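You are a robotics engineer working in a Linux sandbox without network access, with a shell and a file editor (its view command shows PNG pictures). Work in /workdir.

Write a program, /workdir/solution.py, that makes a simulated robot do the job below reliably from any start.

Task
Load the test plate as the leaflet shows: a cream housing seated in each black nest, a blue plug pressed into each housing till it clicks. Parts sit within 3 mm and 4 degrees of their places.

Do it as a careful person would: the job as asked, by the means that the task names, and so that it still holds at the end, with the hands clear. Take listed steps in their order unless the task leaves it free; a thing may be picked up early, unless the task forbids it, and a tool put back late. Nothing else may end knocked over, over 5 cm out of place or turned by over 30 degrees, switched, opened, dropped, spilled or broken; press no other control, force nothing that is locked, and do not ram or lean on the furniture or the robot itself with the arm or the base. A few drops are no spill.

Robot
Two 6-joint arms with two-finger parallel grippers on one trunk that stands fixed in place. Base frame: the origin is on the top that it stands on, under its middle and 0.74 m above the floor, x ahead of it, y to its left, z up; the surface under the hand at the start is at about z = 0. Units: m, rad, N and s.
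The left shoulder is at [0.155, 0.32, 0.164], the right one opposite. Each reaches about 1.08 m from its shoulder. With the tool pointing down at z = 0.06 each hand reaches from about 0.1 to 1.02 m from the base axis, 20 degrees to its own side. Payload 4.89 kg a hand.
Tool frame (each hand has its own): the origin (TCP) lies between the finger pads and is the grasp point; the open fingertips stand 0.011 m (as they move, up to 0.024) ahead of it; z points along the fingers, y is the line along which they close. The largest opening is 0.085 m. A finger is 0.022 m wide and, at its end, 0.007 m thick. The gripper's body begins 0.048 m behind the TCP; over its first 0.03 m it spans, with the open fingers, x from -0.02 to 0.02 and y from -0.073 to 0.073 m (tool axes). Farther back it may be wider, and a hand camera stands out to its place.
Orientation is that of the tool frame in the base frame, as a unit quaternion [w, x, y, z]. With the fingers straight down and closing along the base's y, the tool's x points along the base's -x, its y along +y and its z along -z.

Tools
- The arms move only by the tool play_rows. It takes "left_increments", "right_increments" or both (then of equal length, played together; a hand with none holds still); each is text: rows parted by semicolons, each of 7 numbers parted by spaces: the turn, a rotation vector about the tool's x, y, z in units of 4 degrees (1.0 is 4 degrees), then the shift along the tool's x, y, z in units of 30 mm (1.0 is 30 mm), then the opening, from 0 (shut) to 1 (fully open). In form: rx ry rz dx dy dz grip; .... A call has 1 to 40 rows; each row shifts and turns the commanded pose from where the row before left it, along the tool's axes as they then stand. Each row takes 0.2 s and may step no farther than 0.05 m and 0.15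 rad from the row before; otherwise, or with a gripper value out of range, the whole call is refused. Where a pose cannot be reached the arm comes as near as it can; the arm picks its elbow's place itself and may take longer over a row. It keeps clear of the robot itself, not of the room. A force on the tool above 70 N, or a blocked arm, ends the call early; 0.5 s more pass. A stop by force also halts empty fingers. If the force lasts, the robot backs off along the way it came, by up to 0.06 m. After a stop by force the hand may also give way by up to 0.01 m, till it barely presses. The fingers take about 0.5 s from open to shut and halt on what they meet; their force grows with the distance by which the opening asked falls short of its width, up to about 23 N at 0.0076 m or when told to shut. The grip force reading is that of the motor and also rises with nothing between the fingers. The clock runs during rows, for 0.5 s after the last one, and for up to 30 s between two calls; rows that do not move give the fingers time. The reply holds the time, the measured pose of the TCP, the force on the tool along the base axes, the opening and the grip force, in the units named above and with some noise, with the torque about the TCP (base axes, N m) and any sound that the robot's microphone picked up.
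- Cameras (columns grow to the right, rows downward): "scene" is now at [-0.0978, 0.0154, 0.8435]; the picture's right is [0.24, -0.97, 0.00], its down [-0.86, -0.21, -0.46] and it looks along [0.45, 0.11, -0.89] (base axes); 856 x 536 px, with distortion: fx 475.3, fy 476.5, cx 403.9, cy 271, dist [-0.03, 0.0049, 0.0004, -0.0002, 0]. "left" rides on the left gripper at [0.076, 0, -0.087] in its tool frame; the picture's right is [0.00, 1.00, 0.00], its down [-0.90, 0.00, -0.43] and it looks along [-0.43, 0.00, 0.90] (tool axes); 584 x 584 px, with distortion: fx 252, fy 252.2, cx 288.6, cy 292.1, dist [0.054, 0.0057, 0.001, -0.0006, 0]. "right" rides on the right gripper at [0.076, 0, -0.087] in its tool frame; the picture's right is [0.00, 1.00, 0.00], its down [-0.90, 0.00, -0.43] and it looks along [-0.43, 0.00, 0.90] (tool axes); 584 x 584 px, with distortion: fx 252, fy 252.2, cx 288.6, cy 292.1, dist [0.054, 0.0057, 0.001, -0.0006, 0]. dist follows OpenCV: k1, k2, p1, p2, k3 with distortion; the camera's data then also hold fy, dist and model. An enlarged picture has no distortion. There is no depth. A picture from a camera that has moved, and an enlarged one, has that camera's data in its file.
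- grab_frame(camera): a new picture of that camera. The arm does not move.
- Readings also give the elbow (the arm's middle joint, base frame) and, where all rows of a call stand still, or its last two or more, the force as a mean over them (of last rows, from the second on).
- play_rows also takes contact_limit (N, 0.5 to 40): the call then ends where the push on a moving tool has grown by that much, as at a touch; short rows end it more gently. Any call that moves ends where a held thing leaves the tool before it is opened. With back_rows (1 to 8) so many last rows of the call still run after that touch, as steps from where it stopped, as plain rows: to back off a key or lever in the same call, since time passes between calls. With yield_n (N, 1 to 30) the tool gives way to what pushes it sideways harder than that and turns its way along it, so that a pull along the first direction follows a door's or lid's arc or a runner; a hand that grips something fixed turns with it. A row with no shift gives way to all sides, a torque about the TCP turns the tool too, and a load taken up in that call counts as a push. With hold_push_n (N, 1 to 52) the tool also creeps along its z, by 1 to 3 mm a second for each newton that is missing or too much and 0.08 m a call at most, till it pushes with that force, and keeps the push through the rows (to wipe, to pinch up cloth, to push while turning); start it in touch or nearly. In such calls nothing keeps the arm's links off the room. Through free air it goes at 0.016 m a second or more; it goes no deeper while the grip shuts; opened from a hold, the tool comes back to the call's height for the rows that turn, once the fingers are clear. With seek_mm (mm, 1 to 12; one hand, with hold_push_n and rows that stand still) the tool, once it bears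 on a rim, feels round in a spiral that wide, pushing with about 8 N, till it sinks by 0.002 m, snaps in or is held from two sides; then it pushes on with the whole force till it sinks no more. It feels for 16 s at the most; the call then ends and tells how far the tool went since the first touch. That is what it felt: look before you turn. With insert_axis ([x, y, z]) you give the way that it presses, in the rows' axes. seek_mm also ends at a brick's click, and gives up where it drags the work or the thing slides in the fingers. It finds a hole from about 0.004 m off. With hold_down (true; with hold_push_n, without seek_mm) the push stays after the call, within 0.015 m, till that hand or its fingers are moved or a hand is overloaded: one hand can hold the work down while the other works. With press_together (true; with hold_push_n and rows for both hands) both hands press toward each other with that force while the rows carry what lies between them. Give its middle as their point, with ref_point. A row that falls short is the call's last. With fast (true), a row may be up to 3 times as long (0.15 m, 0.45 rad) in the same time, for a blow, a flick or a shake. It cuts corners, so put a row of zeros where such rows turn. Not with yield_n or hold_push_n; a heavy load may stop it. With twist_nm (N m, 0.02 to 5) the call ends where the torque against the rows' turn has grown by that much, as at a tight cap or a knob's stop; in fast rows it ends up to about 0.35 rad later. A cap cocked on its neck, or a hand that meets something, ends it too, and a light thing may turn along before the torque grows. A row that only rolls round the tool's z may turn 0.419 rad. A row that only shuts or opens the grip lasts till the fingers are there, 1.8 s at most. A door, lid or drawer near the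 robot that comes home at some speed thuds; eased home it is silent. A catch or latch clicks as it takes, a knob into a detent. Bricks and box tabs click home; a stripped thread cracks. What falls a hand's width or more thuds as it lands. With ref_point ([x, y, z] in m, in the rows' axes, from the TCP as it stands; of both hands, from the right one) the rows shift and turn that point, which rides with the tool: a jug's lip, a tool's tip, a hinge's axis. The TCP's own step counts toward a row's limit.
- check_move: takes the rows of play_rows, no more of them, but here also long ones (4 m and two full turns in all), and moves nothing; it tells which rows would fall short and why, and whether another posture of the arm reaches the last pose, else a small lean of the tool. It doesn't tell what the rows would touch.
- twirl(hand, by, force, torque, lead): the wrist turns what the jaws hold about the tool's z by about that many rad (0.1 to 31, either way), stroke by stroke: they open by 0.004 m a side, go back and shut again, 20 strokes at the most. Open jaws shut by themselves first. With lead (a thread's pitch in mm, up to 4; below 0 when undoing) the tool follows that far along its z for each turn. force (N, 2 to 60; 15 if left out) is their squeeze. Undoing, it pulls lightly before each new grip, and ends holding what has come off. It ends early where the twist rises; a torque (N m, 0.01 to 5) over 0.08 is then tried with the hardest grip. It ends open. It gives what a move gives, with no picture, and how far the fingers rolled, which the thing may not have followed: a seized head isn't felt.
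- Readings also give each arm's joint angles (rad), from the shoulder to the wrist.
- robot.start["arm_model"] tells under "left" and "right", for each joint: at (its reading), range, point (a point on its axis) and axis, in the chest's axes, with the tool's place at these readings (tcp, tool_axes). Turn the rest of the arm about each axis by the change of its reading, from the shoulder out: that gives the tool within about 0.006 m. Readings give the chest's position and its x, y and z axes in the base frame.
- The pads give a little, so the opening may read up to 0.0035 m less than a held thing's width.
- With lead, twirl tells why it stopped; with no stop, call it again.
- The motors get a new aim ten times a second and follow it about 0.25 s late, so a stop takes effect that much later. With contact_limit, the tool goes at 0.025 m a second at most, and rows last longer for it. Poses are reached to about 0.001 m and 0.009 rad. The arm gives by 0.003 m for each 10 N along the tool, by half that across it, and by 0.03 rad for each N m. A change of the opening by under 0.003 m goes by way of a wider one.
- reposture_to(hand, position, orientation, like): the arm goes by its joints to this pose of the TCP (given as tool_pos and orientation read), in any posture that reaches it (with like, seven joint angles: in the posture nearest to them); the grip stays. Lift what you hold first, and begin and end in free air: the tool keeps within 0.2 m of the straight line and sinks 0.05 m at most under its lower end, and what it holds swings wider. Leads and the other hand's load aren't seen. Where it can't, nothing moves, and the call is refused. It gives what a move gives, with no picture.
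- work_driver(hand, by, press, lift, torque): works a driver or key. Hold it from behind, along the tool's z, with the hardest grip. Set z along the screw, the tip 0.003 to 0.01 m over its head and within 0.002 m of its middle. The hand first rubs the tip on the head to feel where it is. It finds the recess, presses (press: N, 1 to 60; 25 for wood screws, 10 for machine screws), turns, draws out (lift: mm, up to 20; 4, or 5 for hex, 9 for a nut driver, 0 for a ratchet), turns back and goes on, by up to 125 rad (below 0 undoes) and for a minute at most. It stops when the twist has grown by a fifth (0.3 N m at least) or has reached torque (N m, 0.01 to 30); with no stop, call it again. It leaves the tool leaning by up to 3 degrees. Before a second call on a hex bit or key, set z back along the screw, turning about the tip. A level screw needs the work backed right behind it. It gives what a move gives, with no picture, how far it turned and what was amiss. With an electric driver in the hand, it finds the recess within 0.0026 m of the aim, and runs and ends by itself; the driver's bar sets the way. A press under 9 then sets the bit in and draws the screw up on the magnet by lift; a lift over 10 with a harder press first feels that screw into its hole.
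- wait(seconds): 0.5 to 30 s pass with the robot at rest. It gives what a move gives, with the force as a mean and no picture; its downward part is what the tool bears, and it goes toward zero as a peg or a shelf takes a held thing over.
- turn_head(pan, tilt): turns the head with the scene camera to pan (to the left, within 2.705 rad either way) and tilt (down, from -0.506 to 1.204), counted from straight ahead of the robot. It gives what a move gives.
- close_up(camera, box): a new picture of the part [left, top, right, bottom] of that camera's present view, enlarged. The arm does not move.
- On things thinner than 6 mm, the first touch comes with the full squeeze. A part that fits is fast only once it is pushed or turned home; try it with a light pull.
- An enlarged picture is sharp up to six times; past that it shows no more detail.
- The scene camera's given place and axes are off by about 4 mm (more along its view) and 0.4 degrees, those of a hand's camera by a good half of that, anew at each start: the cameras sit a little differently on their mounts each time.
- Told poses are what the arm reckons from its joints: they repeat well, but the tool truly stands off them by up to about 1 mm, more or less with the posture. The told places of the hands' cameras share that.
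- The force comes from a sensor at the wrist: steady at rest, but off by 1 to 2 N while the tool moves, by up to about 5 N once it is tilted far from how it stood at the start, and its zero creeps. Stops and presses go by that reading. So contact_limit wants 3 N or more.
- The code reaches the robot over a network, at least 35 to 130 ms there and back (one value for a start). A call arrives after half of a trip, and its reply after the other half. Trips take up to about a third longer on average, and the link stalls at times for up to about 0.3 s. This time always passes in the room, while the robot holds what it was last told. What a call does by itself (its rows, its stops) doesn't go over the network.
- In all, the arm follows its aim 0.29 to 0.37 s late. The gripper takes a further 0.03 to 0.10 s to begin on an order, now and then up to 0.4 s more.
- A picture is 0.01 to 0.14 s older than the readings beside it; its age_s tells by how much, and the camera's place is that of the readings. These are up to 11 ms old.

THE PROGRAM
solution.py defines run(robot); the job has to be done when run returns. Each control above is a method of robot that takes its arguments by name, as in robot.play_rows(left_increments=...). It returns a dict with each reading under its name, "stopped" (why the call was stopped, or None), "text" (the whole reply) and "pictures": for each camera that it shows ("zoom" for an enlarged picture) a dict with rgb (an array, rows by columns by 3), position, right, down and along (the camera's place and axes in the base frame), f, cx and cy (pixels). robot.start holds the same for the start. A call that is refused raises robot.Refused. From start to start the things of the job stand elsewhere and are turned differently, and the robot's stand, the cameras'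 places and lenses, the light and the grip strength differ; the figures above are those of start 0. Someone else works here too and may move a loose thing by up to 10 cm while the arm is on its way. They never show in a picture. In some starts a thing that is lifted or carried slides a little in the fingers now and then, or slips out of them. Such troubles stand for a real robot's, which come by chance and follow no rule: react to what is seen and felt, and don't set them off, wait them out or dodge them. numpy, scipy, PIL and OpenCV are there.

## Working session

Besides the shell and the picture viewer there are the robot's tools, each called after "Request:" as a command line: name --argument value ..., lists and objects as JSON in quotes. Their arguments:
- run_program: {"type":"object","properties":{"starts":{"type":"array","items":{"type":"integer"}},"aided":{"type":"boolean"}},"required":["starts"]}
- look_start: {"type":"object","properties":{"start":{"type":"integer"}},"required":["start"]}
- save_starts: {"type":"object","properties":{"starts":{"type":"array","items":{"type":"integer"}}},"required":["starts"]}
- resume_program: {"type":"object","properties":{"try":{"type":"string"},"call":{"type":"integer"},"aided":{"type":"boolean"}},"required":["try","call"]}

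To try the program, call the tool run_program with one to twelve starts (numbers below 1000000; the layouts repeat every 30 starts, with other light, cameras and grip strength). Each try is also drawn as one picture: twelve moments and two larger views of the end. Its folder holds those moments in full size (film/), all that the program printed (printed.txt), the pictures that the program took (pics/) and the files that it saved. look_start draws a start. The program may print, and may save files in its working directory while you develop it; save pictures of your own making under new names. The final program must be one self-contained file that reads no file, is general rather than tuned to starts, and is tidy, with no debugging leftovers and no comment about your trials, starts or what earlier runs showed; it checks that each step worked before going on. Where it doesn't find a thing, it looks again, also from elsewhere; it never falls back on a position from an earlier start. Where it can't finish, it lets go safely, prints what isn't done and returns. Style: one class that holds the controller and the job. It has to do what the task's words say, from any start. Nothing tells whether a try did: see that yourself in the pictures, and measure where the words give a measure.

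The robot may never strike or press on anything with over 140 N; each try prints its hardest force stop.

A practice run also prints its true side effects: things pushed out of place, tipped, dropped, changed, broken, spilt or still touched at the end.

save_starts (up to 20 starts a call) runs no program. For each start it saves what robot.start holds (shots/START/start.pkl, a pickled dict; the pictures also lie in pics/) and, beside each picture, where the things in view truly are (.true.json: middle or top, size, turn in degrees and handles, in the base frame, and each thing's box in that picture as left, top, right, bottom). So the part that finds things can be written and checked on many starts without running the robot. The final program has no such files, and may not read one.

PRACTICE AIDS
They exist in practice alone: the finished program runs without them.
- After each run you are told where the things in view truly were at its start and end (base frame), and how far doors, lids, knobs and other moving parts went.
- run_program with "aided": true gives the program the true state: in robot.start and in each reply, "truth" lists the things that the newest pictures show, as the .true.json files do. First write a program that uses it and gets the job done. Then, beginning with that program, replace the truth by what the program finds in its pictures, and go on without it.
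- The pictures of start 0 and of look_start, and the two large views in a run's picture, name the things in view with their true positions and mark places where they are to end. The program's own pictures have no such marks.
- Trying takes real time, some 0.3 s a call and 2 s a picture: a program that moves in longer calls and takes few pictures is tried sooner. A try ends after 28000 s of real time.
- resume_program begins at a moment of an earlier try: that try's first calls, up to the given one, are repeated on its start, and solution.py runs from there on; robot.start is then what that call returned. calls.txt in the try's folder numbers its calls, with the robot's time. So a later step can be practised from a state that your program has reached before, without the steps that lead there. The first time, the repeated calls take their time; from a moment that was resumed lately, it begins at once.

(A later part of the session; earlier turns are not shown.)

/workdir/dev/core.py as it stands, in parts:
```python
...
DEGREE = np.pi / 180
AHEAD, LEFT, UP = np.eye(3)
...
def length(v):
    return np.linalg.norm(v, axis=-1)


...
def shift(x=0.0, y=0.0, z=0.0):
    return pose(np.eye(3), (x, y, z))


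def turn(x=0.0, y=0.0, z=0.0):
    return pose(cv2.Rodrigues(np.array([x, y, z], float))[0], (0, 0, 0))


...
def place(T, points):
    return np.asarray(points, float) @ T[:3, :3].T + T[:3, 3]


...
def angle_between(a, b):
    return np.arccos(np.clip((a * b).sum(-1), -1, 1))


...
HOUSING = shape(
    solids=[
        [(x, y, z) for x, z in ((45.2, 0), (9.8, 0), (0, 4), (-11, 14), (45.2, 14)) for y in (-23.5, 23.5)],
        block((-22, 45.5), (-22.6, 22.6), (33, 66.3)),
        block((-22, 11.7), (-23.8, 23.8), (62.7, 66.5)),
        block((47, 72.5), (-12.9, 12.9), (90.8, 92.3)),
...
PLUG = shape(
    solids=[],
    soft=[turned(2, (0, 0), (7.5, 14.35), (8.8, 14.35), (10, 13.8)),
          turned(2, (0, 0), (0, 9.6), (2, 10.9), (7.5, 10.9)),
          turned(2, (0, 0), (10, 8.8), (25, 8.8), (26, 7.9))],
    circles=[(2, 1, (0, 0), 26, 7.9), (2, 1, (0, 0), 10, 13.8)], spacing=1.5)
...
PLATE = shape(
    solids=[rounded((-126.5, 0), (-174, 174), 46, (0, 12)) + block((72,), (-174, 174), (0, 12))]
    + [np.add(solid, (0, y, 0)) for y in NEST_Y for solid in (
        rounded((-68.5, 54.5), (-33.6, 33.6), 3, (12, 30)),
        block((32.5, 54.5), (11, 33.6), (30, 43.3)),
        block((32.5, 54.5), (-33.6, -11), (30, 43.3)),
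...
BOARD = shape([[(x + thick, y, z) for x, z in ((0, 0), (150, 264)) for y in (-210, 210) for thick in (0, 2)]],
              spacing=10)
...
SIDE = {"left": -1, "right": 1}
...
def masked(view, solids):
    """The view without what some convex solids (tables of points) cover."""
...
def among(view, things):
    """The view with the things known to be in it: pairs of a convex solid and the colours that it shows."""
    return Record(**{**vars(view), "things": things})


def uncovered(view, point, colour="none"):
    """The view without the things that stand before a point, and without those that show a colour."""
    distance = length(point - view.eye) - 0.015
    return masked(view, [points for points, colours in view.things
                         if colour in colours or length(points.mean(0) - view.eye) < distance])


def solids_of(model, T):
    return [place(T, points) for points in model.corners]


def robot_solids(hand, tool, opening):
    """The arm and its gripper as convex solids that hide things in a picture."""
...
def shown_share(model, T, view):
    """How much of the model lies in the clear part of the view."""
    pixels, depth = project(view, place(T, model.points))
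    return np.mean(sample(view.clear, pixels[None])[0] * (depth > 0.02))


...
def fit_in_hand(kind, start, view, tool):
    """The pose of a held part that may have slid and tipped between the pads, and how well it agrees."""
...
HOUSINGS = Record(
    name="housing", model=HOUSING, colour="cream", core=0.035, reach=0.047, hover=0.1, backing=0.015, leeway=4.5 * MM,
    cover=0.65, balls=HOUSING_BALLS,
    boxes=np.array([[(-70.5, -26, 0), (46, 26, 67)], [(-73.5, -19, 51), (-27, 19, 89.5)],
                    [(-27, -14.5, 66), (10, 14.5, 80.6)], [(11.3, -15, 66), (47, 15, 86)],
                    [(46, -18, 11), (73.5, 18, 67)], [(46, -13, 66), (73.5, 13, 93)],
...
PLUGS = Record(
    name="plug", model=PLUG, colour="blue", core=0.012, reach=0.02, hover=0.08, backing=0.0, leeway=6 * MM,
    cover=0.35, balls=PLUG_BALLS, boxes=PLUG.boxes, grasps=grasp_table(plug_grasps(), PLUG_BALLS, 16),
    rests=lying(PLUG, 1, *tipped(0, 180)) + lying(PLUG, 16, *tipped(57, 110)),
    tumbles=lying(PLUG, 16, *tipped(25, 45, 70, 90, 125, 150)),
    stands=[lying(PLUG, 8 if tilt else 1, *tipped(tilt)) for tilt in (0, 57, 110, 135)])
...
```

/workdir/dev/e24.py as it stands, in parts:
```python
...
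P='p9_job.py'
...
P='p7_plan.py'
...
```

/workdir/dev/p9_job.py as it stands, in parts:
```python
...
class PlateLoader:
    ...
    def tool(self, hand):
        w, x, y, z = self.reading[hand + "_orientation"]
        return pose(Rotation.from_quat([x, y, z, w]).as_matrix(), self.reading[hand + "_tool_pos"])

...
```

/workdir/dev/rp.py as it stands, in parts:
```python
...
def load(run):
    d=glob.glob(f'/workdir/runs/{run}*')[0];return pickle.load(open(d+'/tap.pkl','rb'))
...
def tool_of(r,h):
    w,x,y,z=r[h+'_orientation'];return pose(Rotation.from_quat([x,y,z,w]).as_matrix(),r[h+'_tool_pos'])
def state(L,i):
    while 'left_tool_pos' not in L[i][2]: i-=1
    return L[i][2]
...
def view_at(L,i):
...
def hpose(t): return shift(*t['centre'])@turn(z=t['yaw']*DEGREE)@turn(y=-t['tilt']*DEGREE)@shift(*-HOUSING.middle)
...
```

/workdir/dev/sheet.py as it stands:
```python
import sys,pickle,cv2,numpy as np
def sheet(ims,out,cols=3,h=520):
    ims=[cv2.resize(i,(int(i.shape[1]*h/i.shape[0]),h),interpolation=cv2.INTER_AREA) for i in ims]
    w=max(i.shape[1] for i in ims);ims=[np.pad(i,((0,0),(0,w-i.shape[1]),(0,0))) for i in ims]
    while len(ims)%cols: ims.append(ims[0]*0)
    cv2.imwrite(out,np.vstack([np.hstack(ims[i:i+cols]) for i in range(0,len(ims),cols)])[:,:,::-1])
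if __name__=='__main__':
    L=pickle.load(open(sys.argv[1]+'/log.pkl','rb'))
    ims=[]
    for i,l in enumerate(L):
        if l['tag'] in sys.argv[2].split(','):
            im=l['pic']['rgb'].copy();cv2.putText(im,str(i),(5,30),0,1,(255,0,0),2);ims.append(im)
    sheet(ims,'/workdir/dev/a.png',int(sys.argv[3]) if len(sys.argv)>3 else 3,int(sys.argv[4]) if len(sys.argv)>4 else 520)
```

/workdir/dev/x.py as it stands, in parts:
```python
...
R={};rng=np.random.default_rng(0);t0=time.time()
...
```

View /workdir/dev/a.png

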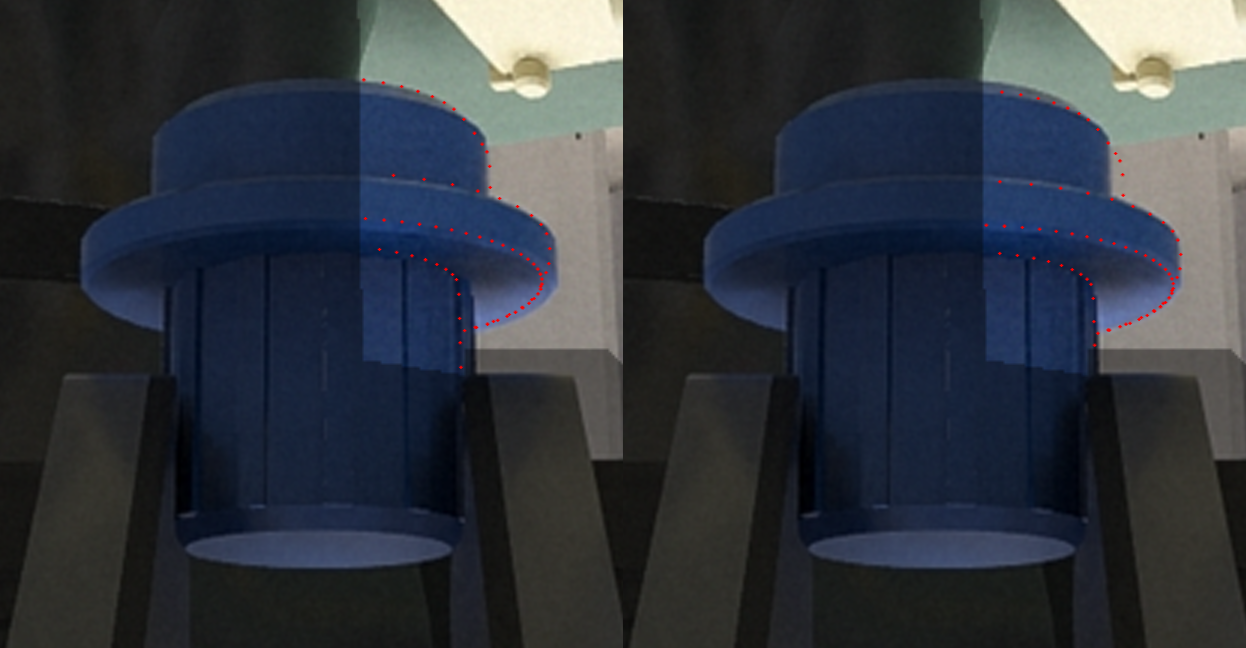

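```bash
cd /workdir/dev; cat > ib.py <<'E'
# in-hand benchmark
exec(open('rp.py').read())
import re
part,nparts=int(sys.argv[1]),int(sys.argv[2]);kindname=sys.argv[3]
out=[]
for d in sorted(glob.glob('/workdir/runs/03[1-4]*'))[part::nparts]:
    L=pickle.load(open(d+'/tap.pkl','rb'));N=open(d+'/notes.txt').read().split('\n')
    pl=[l for l in N if 'leaflet [' in l][-1];P=np.array(eval(pl.split('plate ')[1].split(']')[0]+']'));lf=np.array(eval(pl.split('leaflet ')[1]))/1000
    plate=shift(*(np.round((P[:2]-(5,15))/50)*50+(5,15))/1000);lf=shift(lf[0],lf[1],0)
    ref=None
    for a in N:
        m=re.match(r'\[(\d+) t\d+\] place housing\[(.*?)\] y([-\d.]+) .*err\[(.*?)\]',a)
        if m: ref=np.array(eval(m[4]))
        n=re.match(r'\[(\d+) t\d+\] held '+kindname+r'\[(.*?)\] y([-\d.]+) t([\d.]+) .*err\[(.*?)\] y(\S+) t(\d+) ([\d.]+) moved \[(.*?)\]',a)
        if not n: continue
        i=int(n[1]);kind=PLUGS if kindname=='plug' else HOUSINGS
        if (kind is PLUGS and L[i][0]!='close_up') or int(n[7])>20: continue
        v=view_at(L,i);st=state(L,i);est=np.array(eval(n[2]))/1000;true=est-np.array(eval(n[5]))/1000
        start=shift(*est-v.tool[:3,:3]@np.array(eval(n[9]))/1000)@turn(z=float(n[3])*DEGREE)@shift(*-kind.model.middle)
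        things=[(solids_of(BOARD,lf)[0],'cream blue')]+[(u,'') for u in solids_of(PLATE,plate)[4::4]]
        for t in v.truth:
            if length(np.array(t['centre'])-true)<0.003: continue
            if 'valve housing' in t['name']: things+=[(p,'cream') for p in solids_of(HOUSING,hpose(t))]
            if 'test plug' in t['name']: things+=[(p,'blue') for p in solids_of(PLUG,shift(*t['centre'])@shift(z=-.013))]
        mid=place(start,kind.model.middle)
        A=uncovered(among(v,things),mid,kind.colour)
        w=Record(**vars(v));w.clear=np.zeros_like(v.clear);w.clear[3:-3,3:-3]=1
        w=masked(w,[p for h in SIDE for p in robot_solids(h,tool_of(st,h),st[h+'_opening']) if length(p-v.eye).min()<length(mid-v.eye)+.02])
        B=uncovered(among(w,things),mid)
        res=[]
        for k,view in enumerate((A,B)):
            if k and (A.clear==B.clear).all(): res.append(res[0]);continue
            T,ag=fit_in_hand(kind,start,view,v.tool);e=(place(T,kind.model.middle)-true)*1000
            res.append([*(e-(ref if kind is PLUGS else 0))[:2],e[2],angle_between(T[:3,2],UP)/DEGREE-int(n[7]),ag,shown_share(kind.model,start,view)])
        out.append((d[14:],i,np.array(res)))
pickle.dump(out,open(f'ib_{kindname}{part}.pkl','wb'))
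E
cat > ib2.py <<'E'
import pickle,sys,numpy as np
o=sum((pickle.load(open(f'ib_{sys.argv[1]}{k}.pkl','rb')) for k in (0,1)),[]);R=np.array([r[2] for r in o]);h=np.hypot(R[...,0],R[...,1])
print(len(o),'mean',h.mean(0).round(2),'>2:',(h>2).sum(0),'>3:',(h>3).sum(0),'tilt',abs(R[...,3]).mean(0).round(2),'agree',R[...,4].mean(0).round(2),R[...,4].min(0).round(2))
for (n,i,r),hh in zip(o,h):
    if hh.max()>2.4 or r[:,4].min()<.6 or np.ptp(hh)>1: print(n,i,*[np.round(x,1) for x in r])
E
(python ib.py 0 2 plug > a.log 2>&1 &  python ib.py 1 2 plug > b.log 2>&1; wait); cat a.log b.log | tail -5; python ib2.py plug
```

```text
Traceback (most recent call last):
  File "/workdir/dev/ib.py", line 8, in <module>
    pl=[l for l in N if 'leaflet [' in l][-1];P=np.array(eval(pl.split('plate ')[1].split(']')[0]+']'));lf=np.array(eval(pl.split('leaflet ')[1]))/1000
       ~~~~~~~~~~~~~~~~~~~~~~~~~~~~~~~~~~^^^^
IndexError: list index out of rangeTraceback (most recent call last):
  File "/workdir/dev/ib2.py", line 2, in <module>
    o=sum((pickle.load(open(f'ib_{sys.argv[1]}{k}.pkl','rb')) for k in (0,1)),[]);R=np.array([r[2] for r in o]);h=np.hypot(R[...,0],R[...,1])
  File "/workdir/dev/ib2.py", line 2, in <genexpr>
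    o=sum((pickle.load(open(f'ib_{sys.argv[1]}{k}.pkl','rb')) for k in (0,1)),[]);R=np.array([r[2] for r in o]);h=np.hypot(R[...,0],R[...,1])
                       ~~~~^^^^^^^^^^^^^^^^^^^^^^^^^^^^^^^^^
FileNotFoundError: [Errno 2] No such file or directory: 'ib_plug1.pkl'
```

```bash
cd /workdir/dev; python - <<'E'
s=open('ib.py').read()
s=s.replace("    pl=[l for l in N","    if not any('held' in l for l in N): continue\n    pl=[l for l in N")
open('ib.py','w').write(s)
E
(python ib.py 0 2 plug > a.log 2>&1 &  python ib.py 1 2 plug > b.log 2>&1; wait); cat a.log b.log | tail -5; python ib2.py plug; (python ib.py 0 2 housing > a.log 2>&1 &  python ib.py 1 2 housing > b.log 2>&1; wait); cat a.log b.log | tail -5; python ib2.py housing
```

```text
127 mean [1.3  1.28] >2: [15 15] >3: [6 4] tilt [1.07 0.87] agree [0.88 0.91] [0.   0.81]
033_start96 193 [ 1.6  1.1 -1.4  0.1  0.9  0.4] [ 2.3  1.1 -2.2  0.2  0.9  0.8]
031_start76 157 [ 4.  -1.4  2.4  4.   1.   0. ] [-2.5  1.2 -0.4  0.1  0.9  1. ]
031_start80 92 [-2.7  0.   5.   2.6  0.8  0.7] [-2.7  0.   5.   2.6  0.8  0.7]
031_start89 112 [-3.4 -0.9 -1.9 -0.2  0.9  0.8] [-3.4 -0.9 -1.9 -0.2  0.9  0.8]
032_start83 127 [-2.6  0.7 -1.2  0.1  0.9  0.8] [-2.6  0.7 -1.2  0.1  0.9  0.8]
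032_start90 99 [-3.  -0.3 -1.9  0.3  0.9  0.8] [-3.  -0.3 -1.9  0.3  0.9  0.8]
033_start101 87 [ 3.3  0.8 -4.9  2.8  0.9  0.6] [ 1.5  0.8 -1.   0.2  0.9  0.7]
034_start104 261 [-6.5  0.9 -1.  -0.9  0.9  0.3] [-3.4  0.8 -0.5 -1.5  0.9  1. ]
034_start106 111 [-3.3 -3.8  2.5  7.3  0.9  0.7] [-3.3 -3.8  2.5  7.3  0.9  0.7]
034_start106 189 [0.3 0.  5.2 7.2 0.  0. ] [ 1.7  0.1 -0.2  0.2  0.9  0.9]
034_start106 207 [1.2 0.1 3.9 6.2 0.  0. ] [ 1.4 -0.  -0.2  0.4  0.9  0.9]
034_start106 227 [2.5 1.1 3.1 7.2 0.  0. ] [ 1.8  0.4 -1.  -1.1  0.8  0.9]
034_start106 245 [1.6 0.5 3.9 2.2 0.  0. ] [ 1.4  0.7 -1.2  0.1  0.8  0.9]
Still running in the background as job /tmp/bash_jobs.1000/4bc6c60669b2 (pid 11047).
```

```bash
cd /workdir/dev; ls; wc -l p*.py; cat mk.sh; cat tap.py; cat ed1.py; cat /tmp/bash_jobs.1000/4bc6c60669b2/rc
```

```text
E24.npy
a.log
a.png
aa.py
b.log
b.png
bench.py
blk.py
c1.py
core.py
e1.py
e10.py
e11.py
e12.py
e13.py
e2.py
e20.py
e21.py
e22.py
e23.py
e24.py
e25.py
e3.py
e30.py
e31.py
e4.py
e5.py
e6.py
e7.py
e8.py
e9.py
ed1.py
final.py
fit_g.png
fit_h.png
fit_p.png
g1.py
g2.py
g3.py
g4.py
g5.py
g6.py
guard.pkl
h.log
hb.pkl
hb.py
hb2.py
hb3.py
hb4.py
hb5.py
hb6.py
ib.py
ib2.py
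ib_plug0.pkl
ib_plug1.pkl
lay.py
lib0.py
lint.py
m0.png
m1.png
m2.png
m3.png
m4.png
mk.sh
mkb.py
mont.py
n.sh
old
old_geom.py
p1_geom.py
p1_pose.py
p2_shape.py
p3_arm.py
p4_see.py
p5_fit.py
p6_kind.py
p7_plan.py
p8_base.py
p9_job.py
pb.py
pb2.py
probe_play.py
q.py
q2.py
rect.py
rel.npy
rp.py
rs.py
sb.py
sheet.py
st_034_start105_99.pkl
st_034_start108_112.pkl
st_034_start108_95.pkl
st_034_start109_277.pkl
st_034_start110_21.pkl
st_034_start112_76.pkl
t1.py
t10.py
t11.py
t12.py
t13.py
t14.py
t15.py
t2.py
t3.py
t6.py
t7.py
t8.py
t9.py
tap.py
u1.py
u2.py
u3.py
u4.py
u5.py
u6.py
v1.py
v2.py
v3.py
v4.py
vt.py
w1.py
w10.py
w11.py
w2.py
w3.py
w4.py
w5.py
w6.py
w7.py
w8.py
w9.py
x.py
   283 p1_geom.py
    92 p1_pose.py
   122 p2_shape.py
   239 p3_arm.py
   114 p4_see.py
   302 p5_fit.py
   105 p6_kind.py
   137 p7_plan.py
    48 p8_base.py
   735 p9_job.py
    34 pb.py
    17 pb2.py
    36 probe_play.py
  2264 total
cd /workdir/dev
cat p1_pose.py p2_shape.py p3_arm.py p4_see.py p5_fit.py p6_kind.py p7_plan.py > core.py
cat core.py p9_job.py > final.py
cat final.py tap.py > ../solution.py


# ---- development tap (not part of the final program)
import pickle, time, traceback


class Tap:
    def __init__(s, robot):
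        s.r, s.start, s.Refused, s.log, s.truth = robot, robot.start, robot.Refused, [], {}
        s.keep('start', {}, robot.start)

    def keep(s, name, args, reply):
        r = dict(reply)
        if r.get('pictures'):
            r['pictures'] = {c: {**p, 'rgb': cv2.imencode('.png', p['rgb'], [cv2.IMWRITE_PNG_COMPRESSION, 1])[1]} for c, p in r['pictures'].items()}
        s.log.append((name, args, r))
        if reply.get('truth'): s.truth = reply['truth']

    def __getattr__(s, name):
        def call(**args):
            if time.process_time() > 1500: raise TimeoutError('dev cap')
            reply = getattr(s.r, name)(**args)
            s.keep(name, args, reply)
            return reply
        return call


def heading(T): return np.arctan2(T[1, 0], T[0, 0])


def mm(v): return np.round(np.asarray(v) * 1000, 1).tolist()


class Dev(PlateLoader):
    notes = []

    def note(s, *a):
        s.notes.append(f"[{len(s.robot.log) - 1} t{s.reading['t']:.0f}] " + ' '.join(map(str, a)))

    def true_of(s, part):
        tr = s.robot.truth
        tr = tr.get('things', []) if isinstance(tr, dict) else tr
        c = place(part.pose, part.kind.model.middle)
        t = [t for t in tr if part.kind.name in t['name']]
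        est = f"{part.kind.name}{mm(c)} y{heading(part.pose) / DEGREE:.1f} t{angle_between(part.pose[:3, 2], UP) / DEGREE:.1f}"
        if not t: return est
        t = min(t, key=lambda t: length(c - t['centre']))
        return est + f" | err{mm(c - t['centre'])} y{t['yaw']} t{t['tilt']}"

    def map_bench(s, views):
        ok = super().map_bench(views)
        s.note('plate', mm(s.plate[:3, 3]), round(heading(s.plate) / DEGREE, 1), ok, 'leaflet', mm(s.fixtures[1].pose[:3, 3]) if len(s.fixtures) > 1 else None)
        s.note('mounts', {h: (mm(CAMERA[:3, 3] - m.eye), float(round(m.agreement, 2))) for h, m in s.mounts.items()})
        return ok

    def find_parts(s, views, *k):
        n = list(s.parts); IDENT.clear()
        super().find_parts(views, *k)
        s.note('identify', IDENT)
        for p in s.parts:
            if not any(p is q for q in n): s.note('found', s.true_of(p))

    def locate(s, *a):
        WORTHS.clear()
        try: return super().locate(*a)
        finally: s.worths.append((WORTHS[:1], sorted(WORTHS[1:])[::-1][:3]))

    def find_again(s, part, view):
        s.worths = []
        try: super().find_again(part, view)
        finally: s.note('again', s.true_of(part), *s.worths)

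    def measure_held(s, view, **k):
        AGREE.clear(); before = s.held.pose
        try: super().measure_held(view, **k)
        finally: s.note('held', s.true_of(s.held.part), max(AGREE), 'moved', mm((s.held.pose - before)[:3, 3]), np.round(rotation_of(s.held.pose @ inverse(before)) / DEGREE, 1))

    def measure_plate(s, view):
        AGREE.clear()
        try: super().measure_plate(view)
        finally: s.note('plate', mm(s.plate[:2, 3]), round(heading(s.plate) / DEGREE, 2), AGREE)

    def is_in_place(s, h, view):
        try: return super().is_in_place(h, view)
        finally: s.note('place', s.true_of(h), AGREE[-1:], round(float(colour_shares(h.kind, h.pose, s.clear_for(view, h))[0]), 2))

    def choose_move(s):
        t = time.process_time(); m = super().choose_move()
        if m is None: s.note('NO MOVE')
        else:
            G = m.part.pose @ m.part.kind.grasps.tool[m.first]
            s.note('MOVE', m.hand, m.part.kind.name, mm(m.part.pose[:2, 3]), '>', m.nest, mm(m.goal[:2, 3]), f"cost {m.cost:.2f} lean {angle_between(G[:3, 2], -UP) / DEGREE:.0f} g{m.first} {time.process_time() - t:.1f}s")
        return m

    drop = None

    def travel(s, hand, goal):
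        if s.held and DROPS:
            if s.drop is None:
                s.rng = np.random.default_rng(int(1e4 * abs(sum(s.robot.start['right_tool_pos']))) + DROPS[0])
                s.drop = {k: 0 for k in DROPS[1]}; s.carries = {'housing': 0, 'plug': 0}
                s.plan = [(k, s.rng.integers(1, 4)) for k in DROPS[1]]
            k = s.held.part.kind.name; s.carries[k] += 1
            if (k, s.carries[k]) in s.plan: s.dropping = True
        return super().travel(hand, goal)

    dropping = False

    def play(s, hand, poses, **g):
        if s.dropping:
            s.dropping = False
            k = max(1, int(s.rng.uniform(0.1, 0.97) * len(poses)))
            P = np.array([s.tool(hand), *poses[:k + 2], *[poses[:k + 2][-1]] * 5])[:41]
            st = inverse(P[:-1]) @ P[1:]
            grip = [0] * min(k, 33) + [min(1, s.opening(hand) / WIDEST + 0.3)] * 4 + [0] * 40
            rows = np.c_[rotation_of(st) / (4 * DEGREE), st[:, :3, 3] / 0.03, grip[:len(st)]]
            s.reading = s.robot.play_rows(**{hand + '_increments': '; '.join(' '.join(f'{v:.5f}' for v in r) for r in rows)})
            s.note('INJECTED DROP', mm(poses[k - 1][:3, 3]))
            poses = [s.tool(hand)] * 3
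        try:
            return super().play(hand, poses, **g)
        except RuntimeError as e:
            s.note('PLAY', e, mm(s.tool(hand)[:3, 3]), s.reading[hand + '_ft_force']); raise
        finally:
            heard = [l for l in s.reading['text'].split('\n') if 'heard' in l or 'leant' in l]
            if len(poses) and (heard or (g and s.reading['stopped'])):
                s.note('  stop' if s.reading['stopped'] else '  ran', 'left', mm((s.tool(hand) - poses[-1])[:3, 3]), s.reading[hand + '_ft_force'], heard, list(g))

    def set_grip(s, hand, opening):
        super().set_grip(hand, opening)
        if opening == 0: s.note('  grip', s.opening(hand))

    def recover(s, *a):
        s.note('RECOVER', traceback.format_exc().strip().split('\n')[-1])
        return super().recover(*a)


DROPS = (2, ['housing', 'plug'])
WORTHS, AGREE, IDENT = [], [], []
_refit, _fit, _identify = refit, fit, identify


def refit(*a):
    r = _refit(*a); WORTHS.append(round(float(r[1]), 2)); return r


def identify(*a):
    r = _identify(*a); IDENT.append(round(float(r[1]), 2)); return r


def fit(*a, **k):
    r = _fit(*a, **k); AGREE.append(round(float(r[1]), 2)); return r


PLATE_AT = (0.355, 0.064)


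def run(robot):
    if robot.start['t'] > 1:
        globals()['find_plate'] = lambda views: (shift(*PLATE_AT), 0.9)
    tap = Tap(robot)
    job = Dev(tap)
    try:
        job.work()
    except Exception:
        job.note(traceback.format_exc()); print(traceback.format_exc()[-300:])
    finally:
        open('notes.txt', 'w').write('\n'.join(job.notes) + '\n')
        pickle.dump(tap.log, open('tap.pkl', 'wb'))
import re
def sub(path, old, new):
    s = open(path).read()
    assert s.count(old) == 1, (path, s.count(old), old[:70])
    open(path, 'w').write(s.replace(old, new))
def method(path, name, new, indent='    '):
    s = open(path).read()
    m = re.search(rf'^{indent}def {name}\(.*?(?=^{indent}def |^{indent}# ---|^\S|\Z)' if indent else rf'^def {name}\(.*?\n\n\n', s, re.S | re.M)
    assert m, name
    open(path, 'w').write(s[:m.start()] + (new.strip('\n') + ('\n\n' if indent else '\n\n\n') if new else '') + s[m.end():])cat: /tmp/bash_jobs.1000/4bc6c60669b2/rc: No such file or directory
```

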